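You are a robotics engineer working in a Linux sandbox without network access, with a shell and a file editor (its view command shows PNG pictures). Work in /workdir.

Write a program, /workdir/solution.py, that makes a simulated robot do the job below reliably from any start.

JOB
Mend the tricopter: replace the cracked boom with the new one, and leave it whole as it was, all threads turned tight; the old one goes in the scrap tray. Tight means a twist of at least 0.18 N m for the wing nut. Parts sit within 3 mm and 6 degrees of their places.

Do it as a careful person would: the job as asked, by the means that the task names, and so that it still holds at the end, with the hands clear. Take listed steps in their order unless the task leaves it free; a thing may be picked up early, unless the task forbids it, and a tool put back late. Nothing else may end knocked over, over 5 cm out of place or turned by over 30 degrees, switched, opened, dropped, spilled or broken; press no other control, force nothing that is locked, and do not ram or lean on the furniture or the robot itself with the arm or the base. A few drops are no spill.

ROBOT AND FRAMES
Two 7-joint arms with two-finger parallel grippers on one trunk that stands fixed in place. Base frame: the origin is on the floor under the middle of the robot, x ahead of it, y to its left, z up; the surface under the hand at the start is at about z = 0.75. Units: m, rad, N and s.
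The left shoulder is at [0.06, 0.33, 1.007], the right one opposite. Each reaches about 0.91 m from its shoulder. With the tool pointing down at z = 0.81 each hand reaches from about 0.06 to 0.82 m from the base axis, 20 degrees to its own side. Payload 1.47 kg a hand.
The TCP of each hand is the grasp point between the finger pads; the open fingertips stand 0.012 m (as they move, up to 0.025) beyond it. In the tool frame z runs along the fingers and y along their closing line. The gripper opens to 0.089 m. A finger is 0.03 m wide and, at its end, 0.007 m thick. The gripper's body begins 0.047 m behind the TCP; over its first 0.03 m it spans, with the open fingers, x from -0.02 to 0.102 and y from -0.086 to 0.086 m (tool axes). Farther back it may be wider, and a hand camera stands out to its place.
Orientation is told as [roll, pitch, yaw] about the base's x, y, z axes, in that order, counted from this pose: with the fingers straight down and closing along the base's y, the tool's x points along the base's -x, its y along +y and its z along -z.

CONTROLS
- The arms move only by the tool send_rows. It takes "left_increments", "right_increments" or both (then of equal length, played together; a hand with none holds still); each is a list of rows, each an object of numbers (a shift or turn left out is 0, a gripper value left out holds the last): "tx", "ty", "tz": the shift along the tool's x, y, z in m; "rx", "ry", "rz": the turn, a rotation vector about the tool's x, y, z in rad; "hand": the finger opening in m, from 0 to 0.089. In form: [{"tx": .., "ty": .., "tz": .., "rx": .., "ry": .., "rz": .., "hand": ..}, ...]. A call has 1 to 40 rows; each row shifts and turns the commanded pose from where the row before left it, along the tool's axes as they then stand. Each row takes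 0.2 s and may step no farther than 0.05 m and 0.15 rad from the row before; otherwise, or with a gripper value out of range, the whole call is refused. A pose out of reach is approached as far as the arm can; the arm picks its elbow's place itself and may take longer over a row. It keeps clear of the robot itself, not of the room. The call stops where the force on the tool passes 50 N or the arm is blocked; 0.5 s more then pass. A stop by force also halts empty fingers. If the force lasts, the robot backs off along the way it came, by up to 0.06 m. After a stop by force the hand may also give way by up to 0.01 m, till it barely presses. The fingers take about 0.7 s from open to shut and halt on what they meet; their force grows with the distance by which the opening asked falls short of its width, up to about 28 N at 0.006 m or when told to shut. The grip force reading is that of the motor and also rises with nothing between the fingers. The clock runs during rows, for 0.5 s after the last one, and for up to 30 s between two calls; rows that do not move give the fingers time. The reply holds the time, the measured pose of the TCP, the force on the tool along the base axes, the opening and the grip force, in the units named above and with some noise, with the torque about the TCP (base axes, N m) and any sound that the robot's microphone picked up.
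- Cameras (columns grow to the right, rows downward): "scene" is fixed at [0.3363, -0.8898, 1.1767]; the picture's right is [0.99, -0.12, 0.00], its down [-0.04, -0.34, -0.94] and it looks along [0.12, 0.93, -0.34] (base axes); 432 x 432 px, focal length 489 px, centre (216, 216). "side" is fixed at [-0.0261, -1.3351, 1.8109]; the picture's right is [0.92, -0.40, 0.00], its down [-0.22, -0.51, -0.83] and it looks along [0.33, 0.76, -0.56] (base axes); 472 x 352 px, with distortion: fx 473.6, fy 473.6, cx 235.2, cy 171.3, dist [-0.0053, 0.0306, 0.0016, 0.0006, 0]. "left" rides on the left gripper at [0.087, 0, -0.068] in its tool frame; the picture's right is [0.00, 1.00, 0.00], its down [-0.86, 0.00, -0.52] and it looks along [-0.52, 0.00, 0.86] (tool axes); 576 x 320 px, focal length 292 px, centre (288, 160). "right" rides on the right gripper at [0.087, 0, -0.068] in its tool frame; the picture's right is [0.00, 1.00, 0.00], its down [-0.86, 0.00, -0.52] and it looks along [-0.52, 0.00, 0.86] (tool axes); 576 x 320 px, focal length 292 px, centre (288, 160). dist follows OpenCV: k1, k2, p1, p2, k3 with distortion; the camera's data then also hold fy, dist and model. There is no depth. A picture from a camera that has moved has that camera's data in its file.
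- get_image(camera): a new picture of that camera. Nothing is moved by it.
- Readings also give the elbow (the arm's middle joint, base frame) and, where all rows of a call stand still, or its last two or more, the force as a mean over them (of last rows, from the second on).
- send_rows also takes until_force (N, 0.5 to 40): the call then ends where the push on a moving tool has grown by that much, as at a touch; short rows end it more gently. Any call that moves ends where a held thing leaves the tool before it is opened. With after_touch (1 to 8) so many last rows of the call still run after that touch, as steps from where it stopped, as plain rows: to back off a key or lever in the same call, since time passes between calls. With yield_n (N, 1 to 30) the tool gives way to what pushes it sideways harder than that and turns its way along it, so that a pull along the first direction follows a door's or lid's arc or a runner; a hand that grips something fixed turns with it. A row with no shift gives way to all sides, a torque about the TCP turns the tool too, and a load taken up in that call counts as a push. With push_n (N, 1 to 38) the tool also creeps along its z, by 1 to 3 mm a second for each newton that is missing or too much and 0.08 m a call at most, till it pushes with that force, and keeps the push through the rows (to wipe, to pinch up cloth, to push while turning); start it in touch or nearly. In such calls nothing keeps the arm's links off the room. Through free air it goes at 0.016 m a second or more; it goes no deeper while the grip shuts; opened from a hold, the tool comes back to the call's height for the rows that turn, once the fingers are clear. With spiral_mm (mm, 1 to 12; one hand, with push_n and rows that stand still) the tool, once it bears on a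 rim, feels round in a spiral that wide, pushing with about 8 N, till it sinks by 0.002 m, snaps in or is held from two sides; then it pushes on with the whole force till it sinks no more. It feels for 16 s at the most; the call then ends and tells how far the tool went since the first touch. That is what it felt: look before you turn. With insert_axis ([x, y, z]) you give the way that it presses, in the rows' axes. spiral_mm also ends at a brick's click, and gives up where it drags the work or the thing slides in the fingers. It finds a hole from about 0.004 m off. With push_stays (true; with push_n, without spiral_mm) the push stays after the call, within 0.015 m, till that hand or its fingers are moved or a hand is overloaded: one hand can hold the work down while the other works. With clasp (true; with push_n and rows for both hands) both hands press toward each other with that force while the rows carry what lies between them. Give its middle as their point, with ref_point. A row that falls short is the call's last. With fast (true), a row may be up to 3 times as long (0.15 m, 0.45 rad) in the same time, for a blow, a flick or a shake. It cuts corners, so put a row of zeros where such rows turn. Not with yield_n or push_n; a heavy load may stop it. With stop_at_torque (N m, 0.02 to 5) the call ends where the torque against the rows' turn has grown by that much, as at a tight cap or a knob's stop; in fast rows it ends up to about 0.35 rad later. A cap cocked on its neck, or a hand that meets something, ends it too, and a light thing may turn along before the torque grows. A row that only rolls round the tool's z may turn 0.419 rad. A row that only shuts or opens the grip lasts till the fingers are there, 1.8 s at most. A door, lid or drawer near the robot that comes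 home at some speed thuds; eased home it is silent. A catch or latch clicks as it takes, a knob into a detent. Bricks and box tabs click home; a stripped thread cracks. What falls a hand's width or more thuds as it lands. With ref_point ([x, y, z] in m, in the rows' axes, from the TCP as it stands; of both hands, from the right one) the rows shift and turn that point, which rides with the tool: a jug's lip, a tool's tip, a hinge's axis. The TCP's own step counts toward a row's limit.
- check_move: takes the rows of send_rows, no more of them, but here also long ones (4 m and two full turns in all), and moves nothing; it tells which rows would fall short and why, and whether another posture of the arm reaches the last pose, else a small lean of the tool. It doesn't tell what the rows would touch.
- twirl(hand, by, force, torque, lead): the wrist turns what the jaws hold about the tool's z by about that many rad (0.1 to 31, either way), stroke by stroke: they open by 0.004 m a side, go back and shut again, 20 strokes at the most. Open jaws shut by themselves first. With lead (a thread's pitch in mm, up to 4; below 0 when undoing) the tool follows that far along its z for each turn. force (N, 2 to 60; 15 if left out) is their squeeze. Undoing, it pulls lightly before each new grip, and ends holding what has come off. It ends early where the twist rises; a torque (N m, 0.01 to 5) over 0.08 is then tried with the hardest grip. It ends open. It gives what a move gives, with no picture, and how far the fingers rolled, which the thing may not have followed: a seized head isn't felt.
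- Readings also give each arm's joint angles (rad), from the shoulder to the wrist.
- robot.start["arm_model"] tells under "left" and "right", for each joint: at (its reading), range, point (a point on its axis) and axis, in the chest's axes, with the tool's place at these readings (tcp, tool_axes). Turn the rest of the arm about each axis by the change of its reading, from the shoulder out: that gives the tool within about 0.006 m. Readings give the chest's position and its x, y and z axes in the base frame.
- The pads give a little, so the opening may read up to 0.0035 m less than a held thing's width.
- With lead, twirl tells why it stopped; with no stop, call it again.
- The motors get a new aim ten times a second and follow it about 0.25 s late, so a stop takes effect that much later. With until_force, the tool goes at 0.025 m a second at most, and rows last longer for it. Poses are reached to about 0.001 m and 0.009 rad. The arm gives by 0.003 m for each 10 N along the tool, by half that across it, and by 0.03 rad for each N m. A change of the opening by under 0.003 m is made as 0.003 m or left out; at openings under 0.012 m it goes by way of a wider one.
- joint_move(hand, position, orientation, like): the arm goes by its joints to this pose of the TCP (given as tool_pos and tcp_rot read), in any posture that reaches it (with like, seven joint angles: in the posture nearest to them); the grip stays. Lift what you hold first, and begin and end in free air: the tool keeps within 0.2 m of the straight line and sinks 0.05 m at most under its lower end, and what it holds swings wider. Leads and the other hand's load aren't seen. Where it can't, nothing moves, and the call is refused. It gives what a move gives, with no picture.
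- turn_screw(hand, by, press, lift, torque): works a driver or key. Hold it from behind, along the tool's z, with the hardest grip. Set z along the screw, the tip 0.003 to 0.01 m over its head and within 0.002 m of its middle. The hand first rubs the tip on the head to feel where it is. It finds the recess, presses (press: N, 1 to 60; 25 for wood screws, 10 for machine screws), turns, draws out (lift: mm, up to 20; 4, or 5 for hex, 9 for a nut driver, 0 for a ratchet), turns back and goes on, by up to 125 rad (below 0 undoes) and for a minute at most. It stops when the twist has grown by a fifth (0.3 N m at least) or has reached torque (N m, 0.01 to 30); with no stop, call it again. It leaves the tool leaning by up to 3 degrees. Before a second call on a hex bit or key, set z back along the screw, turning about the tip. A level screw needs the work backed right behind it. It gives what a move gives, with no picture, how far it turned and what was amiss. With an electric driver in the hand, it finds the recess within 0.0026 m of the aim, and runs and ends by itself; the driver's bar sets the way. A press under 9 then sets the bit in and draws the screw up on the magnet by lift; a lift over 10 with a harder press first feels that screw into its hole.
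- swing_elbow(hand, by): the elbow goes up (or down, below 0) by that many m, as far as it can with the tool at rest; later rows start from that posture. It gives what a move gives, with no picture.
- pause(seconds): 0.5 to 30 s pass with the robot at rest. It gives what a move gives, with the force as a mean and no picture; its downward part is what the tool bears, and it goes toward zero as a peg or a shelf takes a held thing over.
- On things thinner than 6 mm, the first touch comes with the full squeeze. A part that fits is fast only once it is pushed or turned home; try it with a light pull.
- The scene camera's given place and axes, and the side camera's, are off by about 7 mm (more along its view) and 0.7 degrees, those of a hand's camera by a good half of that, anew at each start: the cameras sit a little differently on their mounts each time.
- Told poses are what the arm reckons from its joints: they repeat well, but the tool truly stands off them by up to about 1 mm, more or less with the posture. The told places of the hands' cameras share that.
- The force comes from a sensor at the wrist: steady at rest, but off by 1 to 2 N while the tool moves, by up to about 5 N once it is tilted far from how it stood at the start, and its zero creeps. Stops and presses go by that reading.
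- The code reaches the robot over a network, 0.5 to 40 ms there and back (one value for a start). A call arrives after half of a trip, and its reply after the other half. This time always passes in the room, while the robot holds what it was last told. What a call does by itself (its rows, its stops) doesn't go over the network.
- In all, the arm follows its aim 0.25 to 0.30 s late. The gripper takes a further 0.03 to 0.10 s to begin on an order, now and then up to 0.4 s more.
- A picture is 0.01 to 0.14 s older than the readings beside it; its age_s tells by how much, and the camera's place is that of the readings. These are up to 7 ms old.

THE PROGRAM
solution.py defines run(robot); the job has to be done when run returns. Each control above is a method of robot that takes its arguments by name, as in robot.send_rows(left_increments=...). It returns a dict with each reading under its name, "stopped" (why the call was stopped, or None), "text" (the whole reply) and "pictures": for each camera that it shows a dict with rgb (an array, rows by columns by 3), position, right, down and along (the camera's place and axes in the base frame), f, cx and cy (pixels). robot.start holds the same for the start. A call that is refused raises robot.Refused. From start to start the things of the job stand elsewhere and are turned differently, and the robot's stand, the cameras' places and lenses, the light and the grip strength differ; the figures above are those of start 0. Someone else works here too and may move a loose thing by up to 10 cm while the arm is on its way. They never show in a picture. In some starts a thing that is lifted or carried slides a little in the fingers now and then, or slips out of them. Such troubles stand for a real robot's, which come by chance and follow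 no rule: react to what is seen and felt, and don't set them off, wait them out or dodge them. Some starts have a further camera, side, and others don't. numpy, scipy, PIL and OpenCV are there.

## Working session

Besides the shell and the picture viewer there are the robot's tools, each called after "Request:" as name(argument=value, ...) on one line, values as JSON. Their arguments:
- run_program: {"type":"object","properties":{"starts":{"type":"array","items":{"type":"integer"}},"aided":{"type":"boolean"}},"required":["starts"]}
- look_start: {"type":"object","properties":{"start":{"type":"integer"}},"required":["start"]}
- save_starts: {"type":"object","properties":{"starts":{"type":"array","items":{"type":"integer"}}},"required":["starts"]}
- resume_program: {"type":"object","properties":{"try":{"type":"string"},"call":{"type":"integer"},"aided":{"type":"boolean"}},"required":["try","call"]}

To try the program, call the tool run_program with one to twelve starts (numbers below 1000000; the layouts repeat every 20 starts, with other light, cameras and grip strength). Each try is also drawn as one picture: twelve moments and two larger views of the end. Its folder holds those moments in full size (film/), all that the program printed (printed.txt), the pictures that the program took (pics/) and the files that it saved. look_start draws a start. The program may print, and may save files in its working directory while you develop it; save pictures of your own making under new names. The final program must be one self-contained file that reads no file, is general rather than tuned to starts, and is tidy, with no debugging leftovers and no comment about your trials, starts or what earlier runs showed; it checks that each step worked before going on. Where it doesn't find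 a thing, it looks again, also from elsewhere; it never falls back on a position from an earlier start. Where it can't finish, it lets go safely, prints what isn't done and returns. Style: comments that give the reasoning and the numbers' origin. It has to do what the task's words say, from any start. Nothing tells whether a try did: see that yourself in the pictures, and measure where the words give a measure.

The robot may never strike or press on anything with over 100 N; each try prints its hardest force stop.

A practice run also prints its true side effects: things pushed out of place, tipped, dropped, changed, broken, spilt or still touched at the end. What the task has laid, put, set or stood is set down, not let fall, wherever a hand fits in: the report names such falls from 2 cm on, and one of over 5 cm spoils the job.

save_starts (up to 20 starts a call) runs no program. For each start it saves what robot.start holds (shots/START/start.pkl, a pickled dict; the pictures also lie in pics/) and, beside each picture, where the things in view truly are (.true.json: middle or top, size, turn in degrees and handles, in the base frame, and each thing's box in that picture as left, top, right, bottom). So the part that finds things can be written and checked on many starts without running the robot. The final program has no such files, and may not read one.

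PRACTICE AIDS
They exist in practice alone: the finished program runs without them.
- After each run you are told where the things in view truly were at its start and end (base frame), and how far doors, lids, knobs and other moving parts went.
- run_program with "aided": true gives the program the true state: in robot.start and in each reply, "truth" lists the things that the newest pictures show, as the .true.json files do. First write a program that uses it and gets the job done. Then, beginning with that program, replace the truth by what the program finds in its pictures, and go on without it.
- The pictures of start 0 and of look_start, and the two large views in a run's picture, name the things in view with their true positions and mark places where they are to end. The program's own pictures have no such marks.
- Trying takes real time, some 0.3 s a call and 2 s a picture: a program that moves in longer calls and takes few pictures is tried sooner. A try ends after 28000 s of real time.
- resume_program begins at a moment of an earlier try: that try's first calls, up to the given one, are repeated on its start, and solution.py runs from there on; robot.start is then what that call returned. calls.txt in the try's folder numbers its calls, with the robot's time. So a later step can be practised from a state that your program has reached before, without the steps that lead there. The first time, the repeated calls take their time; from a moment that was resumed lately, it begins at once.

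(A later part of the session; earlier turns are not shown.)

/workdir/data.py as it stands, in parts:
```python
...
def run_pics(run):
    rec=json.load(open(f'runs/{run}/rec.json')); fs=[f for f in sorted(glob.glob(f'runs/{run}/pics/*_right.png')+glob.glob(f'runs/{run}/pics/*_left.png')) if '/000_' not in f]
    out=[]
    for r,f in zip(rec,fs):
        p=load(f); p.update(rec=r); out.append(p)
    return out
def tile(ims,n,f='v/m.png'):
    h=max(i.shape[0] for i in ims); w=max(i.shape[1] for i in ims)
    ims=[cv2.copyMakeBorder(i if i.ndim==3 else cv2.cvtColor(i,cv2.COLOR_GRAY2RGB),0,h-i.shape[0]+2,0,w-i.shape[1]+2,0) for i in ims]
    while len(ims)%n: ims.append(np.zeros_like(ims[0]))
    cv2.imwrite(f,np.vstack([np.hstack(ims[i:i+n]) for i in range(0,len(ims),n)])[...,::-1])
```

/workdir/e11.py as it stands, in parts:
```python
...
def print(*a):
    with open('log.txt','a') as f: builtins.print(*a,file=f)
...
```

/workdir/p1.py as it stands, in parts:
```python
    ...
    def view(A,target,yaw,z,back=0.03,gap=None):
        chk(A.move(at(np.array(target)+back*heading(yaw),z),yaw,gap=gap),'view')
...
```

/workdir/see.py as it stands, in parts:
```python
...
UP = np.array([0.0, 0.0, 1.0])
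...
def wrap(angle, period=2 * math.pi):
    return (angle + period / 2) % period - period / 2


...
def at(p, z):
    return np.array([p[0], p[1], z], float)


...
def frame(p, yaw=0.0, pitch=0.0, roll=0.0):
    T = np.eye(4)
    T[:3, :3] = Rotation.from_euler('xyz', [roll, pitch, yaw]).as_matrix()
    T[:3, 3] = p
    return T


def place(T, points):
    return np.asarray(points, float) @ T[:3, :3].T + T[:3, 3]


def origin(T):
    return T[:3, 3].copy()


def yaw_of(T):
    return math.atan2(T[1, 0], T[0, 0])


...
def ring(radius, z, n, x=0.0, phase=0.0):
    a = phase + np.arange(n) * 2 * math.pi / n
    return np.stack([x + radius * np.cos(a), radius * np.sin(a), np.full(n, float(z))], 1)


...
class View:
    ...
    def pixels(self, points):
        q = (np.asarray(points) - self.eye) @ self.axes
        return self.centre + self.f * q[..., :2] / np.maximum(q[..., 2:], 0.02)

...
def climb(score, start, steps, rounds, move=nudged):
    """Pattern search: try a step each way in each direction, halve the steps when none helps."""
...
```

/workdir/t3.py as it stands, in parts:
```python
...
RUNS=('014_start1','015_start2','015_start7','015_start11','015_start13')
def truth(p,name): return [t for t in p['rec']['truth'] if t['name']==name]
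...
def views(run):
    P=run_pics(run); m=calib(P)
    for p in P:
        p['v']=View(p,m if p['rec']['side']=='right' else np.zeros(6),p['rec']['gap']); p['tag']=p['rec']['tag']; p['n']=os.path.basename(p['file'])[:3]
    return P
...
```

```bash
cd /workdir && cat m1.py && cat p1.py && cat e11.py
```

```text
import math
import numpy as np
from scipy.spatial.transform import Rotation
np.set_printoptions(suppress=True,linewidth=200,precision=4)
FLIP = np.diag([-1.0, 1.0, -1.0])
UP = np.array([0.0, 0.0, 1.0])
class Trouble(Exception): pass
def wrap(a, period=2*math.pi): return (a + period/2) % period - period/2
def heading(a): return np.array([math.cos(a), math.sin(a), 0.0])
def at(p, z): return np.array([p[0], p[1], z], float)
def attitude(rpy): return Rotation.from_euler('xyz', rpy).as_matrix() @ FLIP
def angles(R): return Rotation.from_matrix(R @ FLIP).as_euler('xyz')
def apart(a, b): return math.hypot(a[0]-b[0], a[1]-b[1])
class Arm:
    def __init__(self, robot, side):
        self.robot, self.side = robot, side
        self.sign = 1 if side == 'left' else -1
        self.shoulder = np.array([0.06, 0.33*self.sign, 1.007])
        self.read(robot.start); self.sync()
    def read(self, reply):
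        s = self.side; self.reply=reply
        self.p = np.array(reply[s+'_tool_pos']); self.R = attitude(reply[s+'_tcp_rot'])
        self.force = np.array(reply.get(s+'_mean force', reply[s+'_wrist_force']))
        self.twist = reply[s+'_wrist_torque'][2]
        self.gap = reply[s+'_finger_gap']; self.q7 = reply[s+'_joint angles'][6]
    def sync(self): self.aim, self.aim_R = self.p.copy(), self.R.copy()
    @property
    def yaw(self): return angles(self.R)[2]
    def bearing(self, p): return math.atan2(p[1]-self.shoulder[1], p[0]-self.shoulder[0])
    def wrist(self, p, yaw): return wrap(self.sign*(yaw-self.bearing(p)) - math.pi + 0.05)
    def yaw_for(self, p, q7): return self.bearing(p) + self.sign*(q7 + math.pi - 0.05)
    def rows(self, p, rpy, step, gap=None):
        e0 = angles(self.aim_R); de = np.array(rpy, float) - e0
        now = self.q7 + wrap(self.wrist(self.aim, e0[2]) - self.q7)
        de[2] = wrap(de[2])
        swing = self.bearing(p) - self.bearing(self.aim)
        end = now + self.sign*(de[2]-swing)
        if abs(de[2]) > 0.05 or abs(swing) > 0.05:
            de[2] += self.sign*(wrap(end)-end)
        shift = np.array(p, float) - self.aim
        roll_only = np.linalg.norm(shift) < 1e-9 and np.abs(de[:2]).max() < 1e-9
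        n = max(1, math.ceil(max(np.linalg.norm(shift)/step, np.linalg.norm(de)/(0.4 if roll_only else 0.14))))
        rows, R = [], self.aim_R
        for i in range(n):
            nxt = attitude(e0 + de*(i+1)/n)
            row = dict(zip(('tx','ty','tz','rx','ry','rz'), map(float, [*(R.T@shift/n), *Rotation.from_matrix(R.T@nxt).as_rotvec()])))
            if gap is not None: row['hand'] = float(gap)
            rows.append(row); R = nxt
        return rows
    def send(self, rows, **how):
        reply = self.robot.send_rows(**{self.side+'_increments': rows}, **how)
        self.read(reply)
        for r in rows:
            self.aim = self.aim + self.aim_R @ [r.get(k, 0) for k in ('tx','ty','tz')]
            self.aim_R = self.aim_R @ Rotation.from_rotvec([r.get(k, 0) for k in ('rx','ry','rz')]).as_matrix()
        if reply['stopped'] or 'push_n' in how: self.sync()
        snd=[l for l in reply['text'].split('\n') if 'sound' in l or 'heard' in l]
        if snd: print('SOUND',snd)
        if np.linalg.norm(self.p-self.aim) > 0.006 or Rotation.from_matrix(self.aim_R.T@self.R).magnitude() > 0.06:
            print('short',self.p,self.aim,angles(self.R),angles(self.aim_R),self.q7); self.sync()
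            raise Trouble('fell short')
        return reply['stopped']
    def move(self, p, yaw=None, gap=None, step=0.04, exact=False, **how):
        rpy = [0, 0, angles(self.aim_R)[2] if yaw is None else yaw]
        rows = self.rows(p, rpy, step, gap)
        for i in range(0, len(rows), 40):
            stop = self.send(rows[i:i+40], **how)
            if stop: return stop
        if exact and (np.abs(self.p-p).max() > 0.0007 or np.abs(wrap(angles(self.R)-rpy)).max() > 0.008):
            self.sync(); return self.move(p, rpy[2], step=step)
    def grip(self, gap): return self.send([dict(hand=float(gap))])
    def look(self): return self.robot.get_image(camera=self.side)
    def log(self,tag):
        print(f"{tag} {self.side[0]} t={self.reply['time']} p={self.p} yaw={self.yaw:.3f} F={self.force} T={self.twist} gap={self.gap} dq7={wrap(self.q7-self.wrist(self.p,self.yaw)):.2f} q7={self.q7}")
import builtins
def print(*a):
    with open('log.txt','a') as f: builtins.print(*a,file=f)
def run(robot):
    R=Arm(robot,'right'); L=Arm(robot,'left')
    W={}
    import json
    rec=[]
    def upd(o,tag='',arm=None):
        T=o['truth']
        seen={}
        for t in T:
            if 'centre' not in t: continue
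            n=t['name']; c=np.array(t['centre'])
            if n=='boom':
                if 'spare' not in W:
                    if 'clamp disc' in W and abs(apart(c,W['clamp disc'][0])-0.0795)>0.01: n='spare'
                    else: continue
                else:
                    if any(apart(c,H()+0.0795*heading(phi()+k*2*math.pi/3))<0.012 for k in (1,2)): continue
                    n='spare'
            if n=='tricopter hub': n='hub'
            if n in W and arm is None and apart(W[n][0],c)>0.004: print('MOVED',n,W[n][0],c,round(math.degrees(W[n][1])),t['yaw'],tag)
            W[n]=seen[n]=(c,math.radians(t['yaw']),t['tilt'])
        return seen
    def pic(A,tag,held=None):
        o=A.look(); 
        s=upd(o,tag,A if held else None)
        rec.append(dict(tag=tag,side=A.side,p=A.p.tolist(),R=A.R.tolist(),gap=A.gap,truth=o['truth'],pos=list(map(float,o['pictures'][A.side]['position']))))
        json.dump(rec,open('rec.json','w'))
        if held:
            if held in s:
                c,y,t=s[held]; print(' ',tag,held,'in hand',(A.R.T@(c-A.p)*1000).round(1),round(math.degrees(wrap(y-A.yaw))),t,'gap',A.gap)
            else: print(' ',tag,held,'not seen gap',A.gap)
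        return s
    def H(): c,y,_=W['hub']; return at(c,0)+0.02975*heading(y+math.pi/2)
    def phi(): return W['hub'][1]-math.pi/6
    for i in range(2): upd(robot.start)
    def chk(stop,tag):
        if stop: print('STOP',tag,stop[:90])
        if stop and 'left the tool' in stop: raise Trouble('dropped')
    def view(A,target,yaw,z,back=0.03,gap=None):
        chk(A.move(at(np.array(target)+back*heading(yaw),z),yaw,gap=gap),'view')
    def spot(avoid,near,arms,clear,want):
        best=None
        for x in np.arange(0.3,0.72,0.01):
            for y in np.arange(-0.45,0.3,0.01):
                p=np.array([x,y,0])
                if any(apart(p,a.shoulder)>0.68 or apart(p,a.shoulder)<0.25 for a in arms): continue
                if min(apart(p,q)-r for q,r in avoid)<clear: continue
                c=apart(p,near)
                if best is None or c<best[0]: best=(c,p)
        return best[1]
    def obstacles():
        o=[(H(),0.05),(H()+0.07*heading(phi()-math.pi/3),0.035)]
        for k in range(3): o+=[(H()+r*heading(phi()+k*2*math.pi/3),0.02+0.03*(k==0)) for r in (0.06,0.09,0.13)]
        for n in ('spare','cracked boom'):
            if n in W: o+=[(W[n][0]+r*heading(W[n][1]),0.04) for r in (-0.06,0,0.055)]
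        o+=[(W['scrap tray'][0]+r*heading(W['scrap tray'][1]),0.07) for r in (-0.05,0,0.05)]
        o+=[(W['clamp disc'][0],0.03),(W['wing nut'][0],0.03)]
        return o
    def goto(A,p,yaw,z,gap=None):
        if A.p[2]<z-0.002: chk(A.move(at(A.aim,z)),'rise')
        chk(A.move(at(p,z),yaw,gap=gap,exact=True),'goto')
    def put(A,p,yaw,zc,z,name,open_):
        pic(A,'grip',name)
        chk(A.move(at(A.aim,zc),step=0.01),'lift'); pic(A,'lift',name)
        chk(A.move(at(p,zc),yaw,exact=True,step=0.03),'carry'); pic(A,'carry',name)
        chk(A.move(at(p,z+0.008),step=0.01),'lower'); 
        s=A.move(at(p,z-0.004),step=0.001,until_force=3); A.log('down '+str(bool(s))); pic(A,'down',name)
        A.grip(open_); chk(A.move(at(A.aim,0.86),step=0.02),'leave'); pic(A,'left',name)
    try:
        L.move([0.33,0.36,1.02],L.yaw_for([0.33,0.36],-2.0)); pic(L,'survey')
        for q in ([0.5,-0.3],[0.55,0.0]):
            R.move(at(q,1.03),R.yaw_for(q,-2.3)); pic(R,'survey'); R.log('survey')
        upd(robot.get_image(camera='scene'))
        h=H()
        for q7,z in ((-2.2,0.9),(-2.2,0.84),(-0.7,0.84),(0.8,0.84),(2.2,0.84),(2.2,0.9)):
            R.move(at(h,z),R.yaw_for(h,q7)); pic(R,'cal'); 
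        R.log('cal')
        h=at(W['wing nut'][0],0); y=W['wing nut'][1]; y0=R.yaw_for(h,-math.pi/2); y=y0+wrap(y-y0,math.pi)
        goto(R,h,y,0.85,gap=0.045); pic(R,'nut')
        h=at(W['wing nut'][0],0)
        R.move(at(h,0.817),exact=True); R.grip(0); R.log('pinch')
        R.send([{}]*4,push_n=18); R.send([dict(rz=-0.1)]*8,push_n=18); y=R.yaw; R.log('loose'); R.send([{}]*12,push_n=1); R.log('relax')
        R.grip(0.045); R.move(at(R.aim,0.845)); pic(R,'nut'); h=at(W['wing nut'][0],0)
        y0=R.yaw_for(h,math.pi/2); y=y0+wrap(y-y0,math.pi); R.move(at(h,0.845),y)
        z=0.817
        R.move(at(h,z),y,exact=True); R.send([{}]*3); f0=R.force[2]; R.grip(0)
        def pull():
            R.send([dict(tz=-0.001)]*3+[{}]*4); f=R.force[2]-f0; print('pull',round(f,2),R.p[2]); return f<-1
        for k in range(20):
            turn=[dict(rz=-math.pi/8)]*8; again=[dict(hand=0.045)]+[dict(rz=math.pi/8,tz=-0.0005/8)]*8+[dict(hand=0.0)]
            if k>=10:
                R.send(turn)
                if not pull(): break
                R.send([dict(tz=0.003)]+again)
            else: R.send(turn+again)
            if abs(R.gap-0.004)>0.001: R.log('gap')
        pn=spot(obstacles(),H(),[R],0.04,None)
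        put(R,pn,R.yaw_for(pn,0),0.842,0.7875,'wing nut',0.04)
        yd=phi()+math.pi
        if abs(R.wrist(H(),yd))>2.0: yd=phi()
        goto(R,H(),yd,0.86,gap=0.075); pic(R,'disc'); rel=W['clamp disc'][1]-W['hub'][1]
        R.move(at(W['clamp disc'][0],0.793),exact=True,step=0.02); R.grip(0.045)
        pd=spot(obstacles(),H(),[R],0.05,None)
        put(R,pd,yd,0.828,0.775,'clamp disc',0.075)
        def pick_boom(A,name,yaw=None):
            c,y,_=W[name]; g=c-0.0075*heading(y); ty=y if abs(A.wrist(g,y))<2.8 else y+math.pi
            goto(A,g,ty,0.86,gap=0.04); pic(A,'boom'); A.log('hover')
            c,y2,_=W[name]; g=c-0.0075*heading(y2); ty+=wrap(y2-y)
            A.move(at(g,0.83),ty,exact=True); pic(A,'boom')
            c,y3,_=W[name]; g=c-0.0075*heading(y3); ty+=wrap(y3-y2)
            A.move(at(g,0.83),ty,exact=True)
            A.move(at(g,0.779),step=0.015); A.grip(0)
            return wrap(ty-y3)
        def to_tray(A):
            c,y,_=W['scrap tray']; y0=A.yaw_for(c,0); put(A,c,y0+wrap(y-y0,math.pi),0.84,0.783,'cracked boom',0.035)
        pick_boom(R,'cracked boom')
        if apart(W['scrap tray'][0],R.shoulder)<0.70: to_tray(R)
        else:
            pr=spot(obstacles(),H()+0.2*heading(phi()),[R,L],0.09,None); 
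            y=max(np.arange(0,6.3,0.2),key=lambda a:-max(abs(R.wrist(pr,a)),abs(L.wrist(pr,a))))
            put(R,pr,y,0.83,0.779,'cracked boom',0.04)
            R.move(at(R.aim,0.95)); R.move([0.35,-0.36,1.0],R.yaw_for([0.35,-0.36],0))
            pick_boom(L,'cracked boom'); to_tray(L)
            L.move(at(L.aim,0.95)); L.move([0.33,0.36,1.02],L.yaw_for([0.33,0.36],0))
        goto(R,H()+0.04*heading(phi()),phi(),0.87); pic(R,'slot')
        off=pick_boom(R,'spare')
        pic(R,'grip','spare'); chk(R.move(at(R.aim,0.835),step=0.01),'lift'); pic(R,'lift','spare')
        g=H()+0.072*heading(phi())
        chk(R.move(at(g,0.835),phi()+off,step=0.03,exact=True),'carry'); s=pic(R,'carry','spare')
        chk(R.move(at(g,0.80),step=0.01),'carry'); s=pic(R,'carry','spare')
        g=H()+0.0795*heading(phi())+at(R.p-W['spare'][0],0)
        put(R,g,phi()+off,0.80,0.779,'spare',0.035)
        goto(R,H()+0.03*heading(phi()),phi(),0.86); pic(R,'slot')
        c,y,_=W['clamp disc']; goto(R,c,yd,0.86,gap=0.075); pic(R,'disc')
        c,y,_=W['clamp disc']; R.move(at(c,0.82),exact=True); pic(R,'disc'); c,y,_=W['clamp disc']; R.move(at(c,0.82),exact=True)
        R.move(at(c,0.775),step=0.015); R.grip(0.045)
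        put(R,H(),yd+wrap(W['hub'][1]+rel-y,math.pi/3),0.828,0.793,'clamp disc',0.075)
        c,y,_=W['wing nut']; y0=R.yaw_for(c,0); y=y0+wrap(y-y0,math.pi); goto(R,c,y,0.86,gap=0.04); pic(R,'pnut')
        c,y,_=W['wing nut']; y=y0+wrap(y-y0,math.pi); R.move(at(c,0.82),y,exact=True); pic(R,'pnut'); c,y,_=W['wing nut']; R.move(at(c,0.82),exact=True)
        R.move(at(c,0.787),step=0.015); R.grip(0); pic(R,'grip','wing nut')
        chk(R.move(at(R.aim,0.842),step=0.01),'lift'); pic(R,'lift','wing nut')
        h=at(W['clamp disc'][0],0); y=R.yaw_for(h,-math.pi/2)
        chk(R.move(at(h,0.842),y,exact=True),'carry'); pic(R,'carry','wing nut')
        R.move(at(h,0.829),exact=True); R.send([{}]*3); f0=R.force[2]; R.send([{}]*8,push_n=3); R.log('touch'); pic(R,'touch','wing nut')
        for k in range(20):
            s=R.send([dict(rz=math.pi/8)]*8,push_n=3) if k<10 else R.send([dict(rz=math.pi/24)]*24,push_n=20,stop_at_torque=0.26)
            R.log('turn %d %s'%(k,bool(s)))
            if k<1:
                R.send([{}]*5,push_n=1)
                if not pull(): pic(R,'notin','wing nut'); raise Trouble('not in')
                R.send([dict(tz=0.003)])
            if k>=10 and not s: R.send([{}]*10,push_n=1)
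            if s and k>=10: break
            R.send([dict(hand=0.045)]+[dict(rz=-math.pi/8,tz=-0.001/8)]*8+[dict(hand=0.0)])
            if abs(R.gap-0.004)>0.001: R.log('gap')
        R.grip(0.045); R.move(at(R.aim,0.86)); pic(R,'end'); R.move(at(R.aim,0.95)); pic(R,'end')
        print('DONE'); builtins.print('DONE')
    except Trouble as e:
        print('TROUBLE',e); builtins.print('TROUBLE',e)
        for A in (R,L):
            if A.p[2]<0.9: pic(A,'trouble'); A.grip(0.06); A.move(at(A.aim,0.9)); s=pic(A,'trouble'); print({k:(v[0],round(math.degrees(v[1])),v[2]) for k,v in s.items()})
import builtins
def print(*a):
    with open('log.txt','a') as f: builtins.print(*a,file=f)
def run(robot):
    R=Arm(robot,'right'); L=Arm(robot,'left')
    def pic():
        o=robot.get_image(camera='right'); T=[t for t in o['truth'] if 'centre' in t]
        print('   ',' '.join(f"{t['name'][-4:]}{t['centre'][:2] if t['name'][-3:] in('nut',) else ''}{t['yaw']:.0f}" for t in T if t['name'][-4:] in(' hub','disc','boom',' nut'))); return {t['name']:t for t in T}
    def elbow(A):
        q=A.reply[A.side+'_joint angles']; t=A.reply['time']; p=A.p
        o=robot.swing_elbow(hand=A.side,by=0.3); A.read(o); print('elbow',q,'->',o[A.side+'_joint angles'],round(o['time']-t,1),A.p-p,o['stopped'],o['text'][:0])
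    nut=[t for t in robot.start['truth'] if t['name']=='wing nut'][0]; h=at(nut['centre'],0); y=math.radians(nut['yaw'])
    elbow(L); L.move([0.28,0.38,1.0],L.yaw_for([0.28,0.38],-2.0)); elbow(L); R.read(L.reply); elbow(R)
    y0=R.yaw_for(h,1.0); y=y0+wrap(y-y0,math.pi)
    R.move(at(h,0.88),y,gap=0.045); elbow(R); h=at(pic()['wing nut']['centre'],0)
    R.move(at(h,0.817),exact=True); R.send([{}]*3); f0=R.force.copy(); R.grip(0); R.log('pinch')
    def shift(d,n=1): return [dict(zip(('tx','ty','tz'),map(float,R.aim_R.T@d/n)))]*n
    def raw(rows,**k):
        o=robot.send_rows(right_increments=rows,**k); R.read(o)
        for r in rows:
            R.aim = R.aim + R.aim_R @ [r.get(k, 0) for k in ('tx','ty','tz')]
            R.aim_R = R.aim_R @ Rotation.from_rotvec([r.get(k, 0) for k in ('rx','ry','rz')]).as_matrix()
        return o['stopped']
    base=R.aim.copy(); out=heading(R.bearing(h))
    d=-0.004*UP-0.001*out
    for i in range(5):
        raw(shift(base+d-R.aim,2)+[{}]*3); F=R.force-f0; print('bear',d*1000,F,(R.p-base)*1000)
        d=d+np.array([0.0002*F[0],0.0002*F[1],-0.0004*(15-F[2])])
    d=R.aim-base
    pic()
    def stroke(sg,n=8,**k):
        s=raw([dict(rz=sg*math.pi/n)]*n+[{}]*2,**k); print('turn',R.force-f0,R.twist,(R.p-base)*1000,R.reply['time'],R.q7,s); return s
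    raw([dict(rz=-0.1)]*5)
    for k in range(10):
        if k: stroke(-1)
        raw(shift(base-R.aim,2)+[dict(hand=0.045)]); 
        if k%3==0: pic()
        yy=R.yaw; y0=R.yaw_for(h,math.pi/2); base=base+0.0005*UP*(k>0)
        R.move(base,y0+wrap(yy-y0,math.pi)); print('   open',(R.p-base)*1000,end:='')
        raw([dict(hand=0.0)]+shift(d,2))
    for k in range(14):
        s=stroke(1) if k<8 else stroke(1,24,stop_at_torque=0.27)
        if s: break
        raw(shift(base-R.aim,2)+[dict(hand=0.045)]); 
        if k%3==0: pic()
        yy=R.yaw; y0=R.yaw_for(h,-math.pi/2); base=base-0.0005*UP*(base[2]>0.8172)
        R.move(base,y0+wrap(yy-y0,math.pi)); 
        raw([dict(hand=0.0)]+shift(d*(1.4 if k>=7 else 1),2))
    R.sync(); raw([{}]*3); R.log('end'); R.grip(0.045); R.move(at(R.p,0.87)); pic()
```

```bash
cd /workdir && cat t3.py && cat data.py && cat mont.py && ls runs
```

```text
from data import *
from see import *
import time,sys
np.set_printoptions(suppress=True,linewidth=200,precision=4)
RUNS=('014_start1','015_start2','015_start7','015_start11','015_start13')
def truth(p,name): return [t for t in p['rec']['truth'] if t['name']==name]
def calib(P):
    obs=[]
    for p in P:
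        if p['rec']['tag']!='cal': continue
        v=View(p,np.zeros(6),p['rec']['gap']); d=find_disc(v,0.768)
        if d: obs.append((v,*d))
    T0=obs[0][1]
    def f(x):
        out=[]
        for v,T,dots,uv in obs:
            dy=yaw_of(T)-yaw_of(T0); v.remount(x[:6]); out.append((v.pixels(place(nudged(T0,x[6:]+[0,0,dy-wrap(dy,math.pi/3)]),dots))-uv).ravel())
        return np.concatenate(out+[x[:6]/[0.012,0.012,0.02,0.025,0.025,0.025]])
    return solve(f,np.zeros(9))[:6]
def views(run):
    P=run_pics(run); m=calib(P)
    for p in P:
        p['v']=View(p,m if p['rec']['side']=='right' else np.zeros(6),p['rec']['gap']); p['tag']=p['rec']['tag']; p['n']=os.path.basename(p['file'])[:3]
    return P
def tboom(t): y=math.radians(t['yaw']); return frame(at(t['centre']-0.0585*heading(y),t['foot_top_z'][1]-0.048),y)
def thub(t): y=math.radians(t['yaw']); return frame(at(t['centre']+0.02975*heading(y+math.pi/2),0.75),y-math.pi/6)
def err(T,G,per=2*math.pi): d=G[:3,:3].T@(origin(T)-origin(G))*1000; return np.array([d[0],d[1],math.degrees(wrap(yaw_of(T)-yaw_of(G),per))]).round(1)
def draw(im,v,T,parts,col=(0,255,255),s=1):
    for c in parts:
        uv,h=v.hull(place(T,c)); cv2.polylines(im,[(((uv[h]+0.5)*s-0.5)*16).astype(np.int32)],True,col,1,cv2.LINE_AA,4)
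BOOM=(WOOD,NECK,MOTOR,FOOT)
if __name__=='__main__':
  ims=[]
  for run in RUNS:
    P=views(run); print(run)
    for p in P:
        v=p['v']
        if p['tag'] in('survey','boom','slot'):
            t=time.time(); B=find_booms(v,0.75); im=p['rgb'].copy(); s=''
            G=[tboom(t) for t in truth(p,'boom')+truth(p,'cracked boom')]
            for q,T in B:
                draw(im,v,T,BOOM,(0,255,255) if q>0.45 else (255,0,255)); g=min(G,key=lambda g:apart(origin(g),origin(T))) if G else np.eye(4)
                s+=f" {q:.2f}{'' if upright(T) else 'L'}{err(T,g) if apart(origin(g),origin(T))<0.03 else 'X'}"
            tr=find_tray(v,0.75)
            if tr: 
                draw(im,v,tr[1],[TRAY]); g=truth(p,'scrap tray'); s+=f" tray {tr[0]:.2f}"+(str(err(tr[1],frame(g[0]['centre'],math.radians(g[0]['yaw'])),math.pi)) if g else '')
            im[~v.open]=im[~v.open]//2+60
            if run in RUNS[::2]: print(p['n'],p['tag'],s,round(time.time()-t,1)); ims.append(im)
  tile(ims[::2][:12],3)
import json,glob,os,numpy as np,cv2,pickle
def load(f):
    d=json.load(open(f[:-4]+'.json')); d['rgb']=cv2.imread(f)[...,::-1].copy(); d['file']=f; return d
def run_pics(run):
    rec=json.load(open(f'runs/{run}/rec.json')); fs=[f for f in sorted(glob.glob(f'runs/{run}/pics/*_right.png')+glob.glob(f'runs/{run}/pics/*_left.png')) if '/000_' not in f]
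    out=[]
    for r,f in zip(rec,fs):
        p=load(f); p.update(rec=r); out.append(p)
    return out
def tile(ims,n,f='v/m.png'):
    h=max(i.shape[0] for i in ims); w=max(i.shape[1] for i in ims)
    ims=[cv2.copyMakeBorder(i if i.ndim==3 else cv2.cvtColor(i,cv2.COLOR_GRAY2RGB),0,h-i.shape[0]+2,0,w-i.shape[1]+2,0) for i in ims]
    while len(ims)%n: ims.append(np.zeros_like(ims[0]))
    cv2.imwrite(f,np.vstack([np.hstack(ims[i:i+n]) for i in range(0,len(ims),n)])[...,::-1])
import sys
from PIL import Image, ImageDraw
import os
# usage: mont.py out ncols scale [rot] files...
out=sys.argv[1]; nc=int(sys.argv[2]); sc=float(sys.argv[3]); fs=sys.argv[4:]
rot=False
if fs[0]=='rot': rot=True; fs=fs[1:]
ims=[Image.open(f).convert('RGB') for f in fs]
if rot: ims=[i.rotate(180) for i in ims]
ims=[i.resize((int(i.width*sc),int(i.height*sc)),Image.LANCZOS) for i in ims]
w=max(i.width for i in ims); h=max(i.height for i in ims)
im=Image.new('RGB',(w*nc,h*((len(ims)+nc-1)//nc)))
for k,i in enumerate(ims):
    ImageDraw.Draw(i).text((3,3),os.path.basename(fs[k]),fill=(255,255,0))
    im.paste(i,((k%nc)*w,(k//nc)*h))
im.save(out)
002_start0
003_start0
004_start0
005_start0
006_start0
007_start0
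008_start0
009_start0
010_start0
011_start0
012_start0
012_start3
013_start1
014_start1
015_start11
015_start13
015_start2
015_start7
016_start11
016_start2
```

View /workdir/start0/pics/000_scene.png

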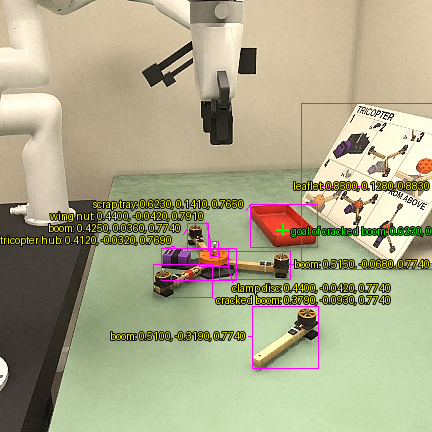

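```bash
cd /workdir && python3 - <<'E'
from data import *
P=run_pics('015_start7')
print([(os.path.basename(p['file'])[:3],p['rec']['tag']) for p in P])
sel=[p for p in P if p['rec']['tag'] in('survey','nut','pnut','touch','end','slot')]
tile([p['rgb'] for p in sel][:15],3)
for t in P[8]['rec']['truth']: print(t)
E
```

```text
[('002', 'survey'), ('004', 'survey'), ('007', 'survey'), ('010', 'cal'), ('012', 'cal'), ('014', 'cal'), ('017', 'cal'), ('019', 'cal'), ('021', 'cal'), ('025', 'nut'), ('035', 'nut'), ('068', 'grip'), ('070', 'lift'), ('074', 'carry'), ('077', 'down'), ('081', 'left'), ('083', 'disc'), ('086', 'grip'), ('088', 'lift'), ('091', 'carry'), ('094', 'down'), ('097', 'left'), ('100', 'boom'), ('102', 'boom'), ('106', 'grip'), ('108', 'lift'), ('111', 'carry'), ('114', 'down'), ('117', 'left'), ('123', 'boom'), ('126', 'boom'), ('132', 'grip'), ('134', 'lift'), ('138', 'carry'), ('141', 'down'), ('144', 'left'), ('150', 'slot'), ('153', 'boom'), ('157', 'boom'), ('161', 'grip'), ('163', 'lift'), ('166', 'carry'), ('168', 'carry'), ('169', 'grip'), ('171', 'lift'), ('174', 'carry'), ('177', 'down'), ('180', 'left'), ('182', 'slot'), ('184', 'disc'), ('186', 'disc'), ('191', 'grip'), ('193', 'lift'), ('196', 'carry'), ('199', 'down'), ('203', 'left'), ('206', 'pnut'), ('208', 'pnut'), ('212', 'grip'), ('214', 'lift'), ('218', 'carry'), ('223', 'touch'), ('261', 'end'), ('263', 'trouble'), ('267', 'trouble')]
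{'name': 'tricopter hub', 'centre': [0.644, 0.015, 0.769], 'size': [0.1, 0.145, 0.038], 'yaw': -60.0, 'tilt': 0, 'foot_top_z': [0.75, 0.788]}
{'name': 'boom', 'centre': [0.638, -0.307, 0.774], 'size': [0.135, 0.034, 0.048], 'yaw': -140.0, 'tilt': 0, 'foot_top_z': [0.749, 0.798]}
{'name': 'boom', 'centre': [0.738, 0.07, 0.774], 'size': [0.135, 0.034, 0.048], 'yaw': 30.0, 'tilt': 0, 'foot_top_z': [0.75, 0.798]}
{'name': 'boom', 'centre': [0.6, 0.07, 0.774], 'size': [0.135, 0.034, 0.048], 'yaw': 150.0, 'tilt': 0, 'foot_top_z': [0.75, 0.798]}
{'name': 'clamp disc', 'centre': [0.669, 0.03, 0.774], 'size': [0.055, 0.055, 0.012], 'yaw': -60.0, 'tilt': 0, 'foot_top_z': [0.768, 0.78]}
{'name': 'wing nut', 'centre': [0.669, 0.03, 0.791], 'size': [0.035, 0.016, 0.022], 'yaw': -60.0, 'tilt': 0, 'foot_top_z': [0.78, 0.801]}
{'name': 'cracked boom', 'centre': [0.67, -0.049, 0.774], 'size': [0.135, 0.034, 0.048], 'yaw': -90.0, 'tilt': 0, 'foot_top_z': [0.75, 0.798]}
{'name': 'tri scrap', 'top': [0.738, 0.281, 0.754], 'size': [0.194, 0.094], 'yaw': -80.0}
{'name': 'scrap tray', 'centre': [0.738, 0.281, 0.765], 'size': [0.2, 0.1, 0.03], 'yaw': -80.0, 'tilt': 0, 'foot_top_z': [0.75, 0.78]}
{'name': 'leaflet', 'centre': [0.969, 0.008, 0.883], 'size': [0.42, 0.193, 0.265], 'yaw': -90.0, 'tilt': 0, 'foot_top_z': [0.75, 1.015]}
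```

View /workdir/v/m.png

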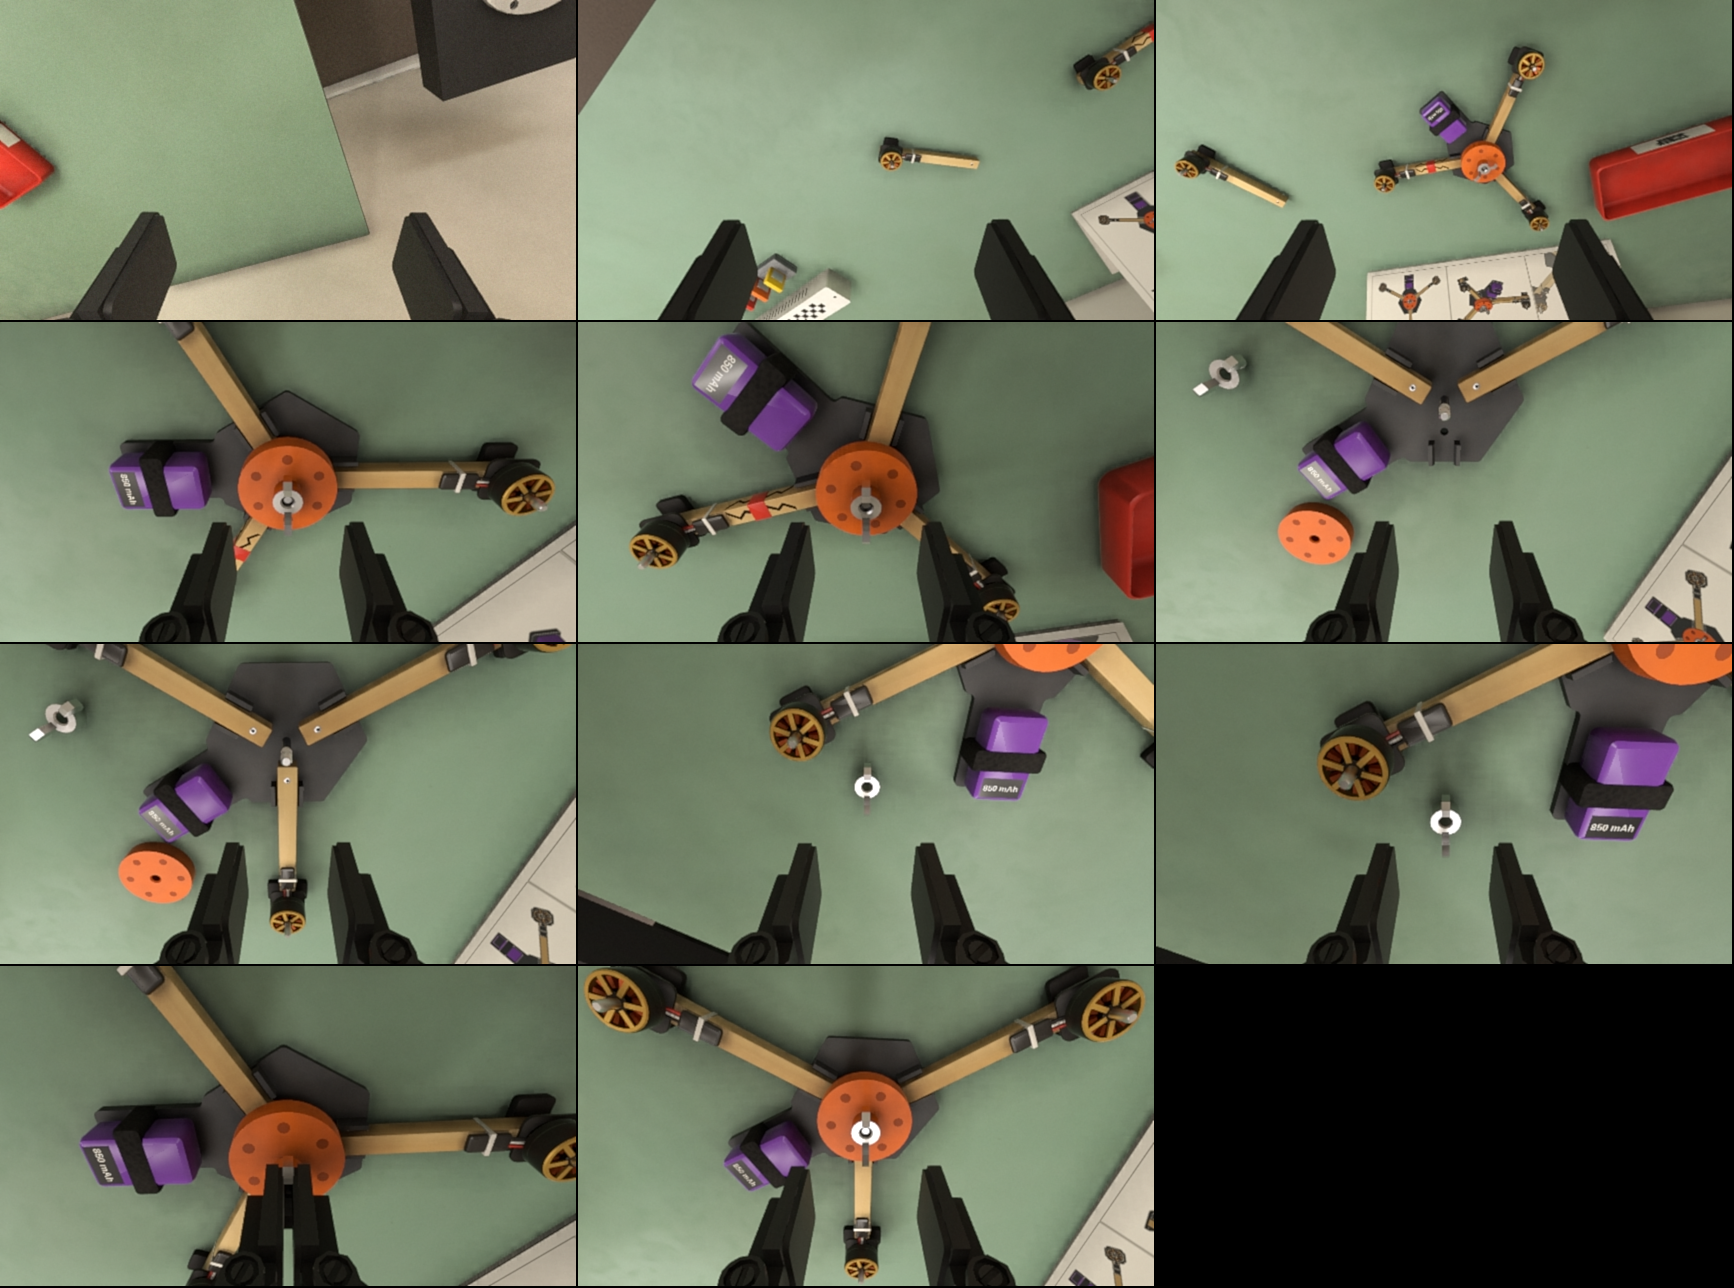

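```bash
cd /workdir && cat > t4.py <<'E'
from t3 import *
ims=[]
for run in RUNS:
    P=views(run); pickle.dump(P,open(f'v/{run}.pkl','wb')) if False else None
    n=0
    for p in P:
        t=truth(p,'wing nut')
        if not t or p['tag'] not in('cal','nut','pnut','slot','end','left','survey'): continue
        t=t[0]; uv=p['v'].pixels(np.array(t['centre'])); u,v=uv.round().astype(int)
        if not(40<u<536 and 40<v<280): continue
        im=cv2.resize(p['rgb'][v-40:v+40,u-40:u+40],None,fx=2,fy=2,interpolation=cv2.INTER_CUBIC)
        cv2.putText(im,run[4:]+' '+p['n']+p['tag'],(2,10),0,0.35,(255,255,0)); ims.append(im)
print(len(ims)); tile(ims[:77],11)
E
python3 t4.py
```

```text
61
```

View /workdir/v/m.png

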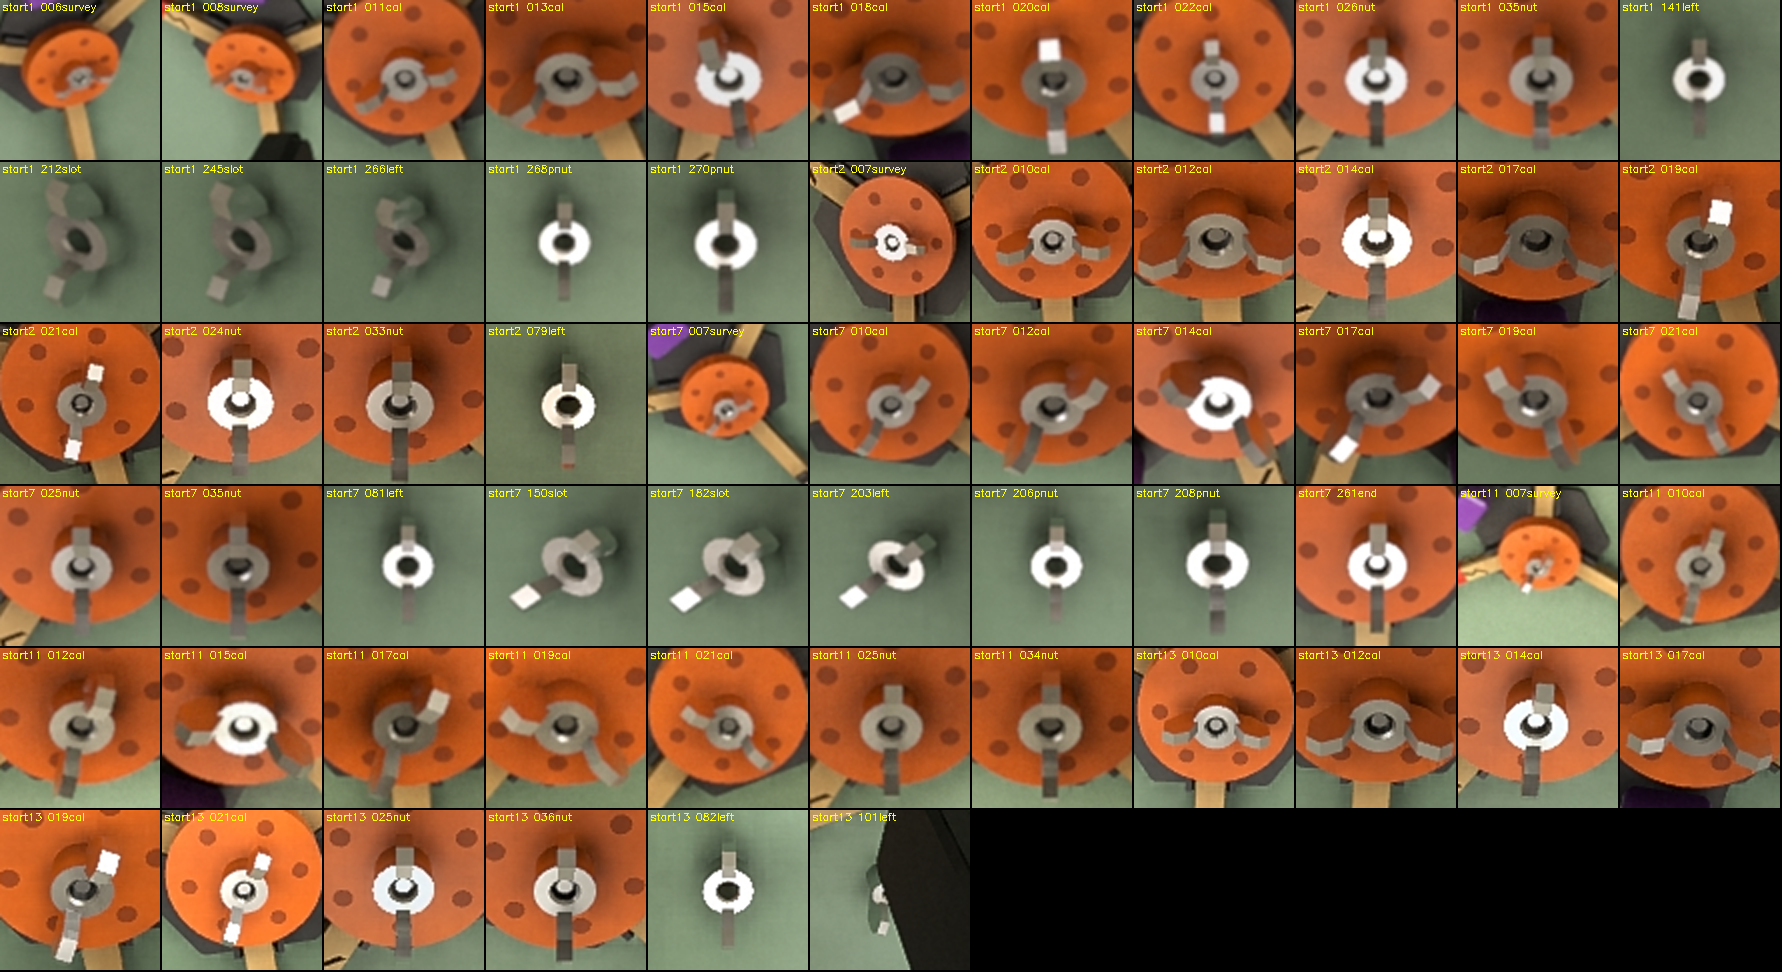

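```bash
cd /workdir && cat >> see.py <<'E'


# ---- wing nut

def prism(outline, shift):
    """Faces of a convex outline drawn out along shift, each as (corners, outward normal)."""
    sides = [np.array([a, b, b + shift, a + shift]) for a, b in zip(outline, np.roll(outline, -1, 0))]
    middle, faces = outline.mean(0) + shift / 2, []
    for face in (outline, outline + shift, *sides):
        normal = np.cross(face[1] - face[0], face[2] - face[1])
        faces.append((face, normal * np.sign(normal @ (face[0] - middle)) / np.linalg.norm(normal)))
    return faces


def nut_model(h=0.010, wx=0.011, wz=0.0145, wr=0.007, rb=0.008):
    return [prism(ring(rb, 0, 12), h * UP)] + [
        prism(ring(wr, -0.002, 8, s * wx, math.pi / 8)[:, [0, 2, 1]] + wz * UP, np.array([0, 0.004, 0])) for s in (-1, 1)]


NUT_SOLIDS = nut_model()
NUT = np.vstack([face for solid in NUT_SOLIDS for face, _ in solid[:2]])


def greyness(view):
    r, g, b = view.norm.transpose(2, 0, 1) + 0.01
    return np.clip(np.minimum(1.25 - 1.5 * (g - r) / g / 0.167, (0.72 - (r - b) / r) / 0.45), 0, 1) * view.open


def nut_picture(view, T, corner, size):
    canvas = np.zeros((3 * size, 3 * size), np.uint8)
    eye = (view.eye - origin(T)) @ T[:3, :3]
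    for solid in sorted(NUT_SOLIDS, key=lambda s: -np.linalg.norm(s[0][0].mean(0) - eye)):
        for face, normal in solid:
            ray = face[0] - eye
            if ray @ normal < 0:
                bounce = (ray - 2 * (ray @ normal) * normal) @ T[2, :3]
                uv = (view.pixels(place(T, face)) - corner) * 3 + 1
                cv2.fillConvexPoly(canvas, np.round(uv * 16).astype(np.int32), 255 * int(bounce > 0), cv2.LINE_8, 4)
    return cv2.resize(canvas, (size, size), interpolation=cv2.INTER_AREA) / 255


def fit_nut(view, seeds, steps=(0.002, 0.002, 0.15), rounds=5, grey=None):
    grey = greyness(view) if grey is None else grey
    uv = np.vstack([view.pixels(place(T, NUT)) for T in seeds])
    corner, size = np.floor(uv.min(0) - 12).astype(int), int(np.ptp(uv, axis=0).max()) + 24
    seen = cv2.warpAffine(grey, np.float32([[1, 0, -corner[0]], [0, 1, -corner[1]]]), (size, size))

    def score(T):
        drawn = cv2.GaussianBlur(nut_picture(view, T, corner, size), (0, 0), 0.8)
        return float((drawn * (2 * seen - drawn)).sum())
    _, T = climb(score, max(seeds, key=score), steps, rounds)
    uv, hull = view.hull(place(T, NUT))
    near = cv2.dilate(cv2.fillConvexPoly(np.zeros((size, size), np.uint8), (uv[hull] - corner).astype(np.int32), 1), np.ones((7, 7)))
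    drawn = nut_picture(view, T, corner, size)
    return np.minimum(drawn, seen).sum() / max(1.0, (np.maximum(drawn, seen) * near).sum()), T
E
cat > t4.py <<'E'
from t3 import *
import see
ims=[]; E=[]
for run in RUNS:
    P=views(run)
    for p in P:
        t=truth(p,'wing nut'); v=p['v']
        if not t or p['tag'] not in('cal','nut','pnut','slot','end','left','survey'): continue
        t=t[0]; uv=v.pixels(np.array(t['centre'])); u,w=uv.round().astype(int)
        if not(40<u<536 and 40<w<280): continue
        z=0.78 if t['centre'][2]>0.78 else 0.75
        G=frame(at(t['centre'],z),math.radians(t['yaw'])); t0=time.time()
        q,T=fit_nut(v,[frame(at(t['centre'],z)+[0.001,-0.001,0],a) for a in np.arange(8)*math.pi/8])
        d=origin(T)-origin(G); out=origin(G)-v.eye; out[2]=0; out/=np.linalg.norm(out)
        e=[d@out*1000,d@np.cross(UP,out)*1000,math.degrees(wrap(yaw_of(T)-yaw_of(G),math.pi))]
        E.append(e+[q,z,time.time()-t0])
        a=cv2.resize(p['rgb'][w-40:w+40,u-40:u+40],None,fx=2,fy=2,interpolation=cv2.INTER_CUBIC)
        g=cv2.resize(greyness(v)[w-40:w+40,u-40:u+40],None,fx=2,fy=2); m=cv2.resize(nut_picture(v,T,np.array([u-40,w-40]),80),None,fx=2,fy=2)
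        im=(np.stack([g,m,m*0],2)*255).astype(np.uint8)
        cv2.putText(im,f"{q:.2f} {e[0]:.1f} {e[1]:.1f} {e[2]:.0f}",(2,10),0,0.4,(255,255,255)); ims.append(im)
E=np.array(E)
for z in(0.78,0.75): print(np.median(E[E[:,4]==z],0),E[E[:,4]==z].std(0))
tile(ims[:77],11)
E
python3 t4.py
```

```text
[ 0.5932 -0.0999 -0.4342  0.6416  0.78    0.0318] [ 0.921   0.6249 21.8462  0.0924  0.      0.004 ]
[0.4734 0.4129 0.1657 0.696  0.75   0.0325] [ 4.0176  0.8581 15.332   0.1766  0.      0.0041]
```

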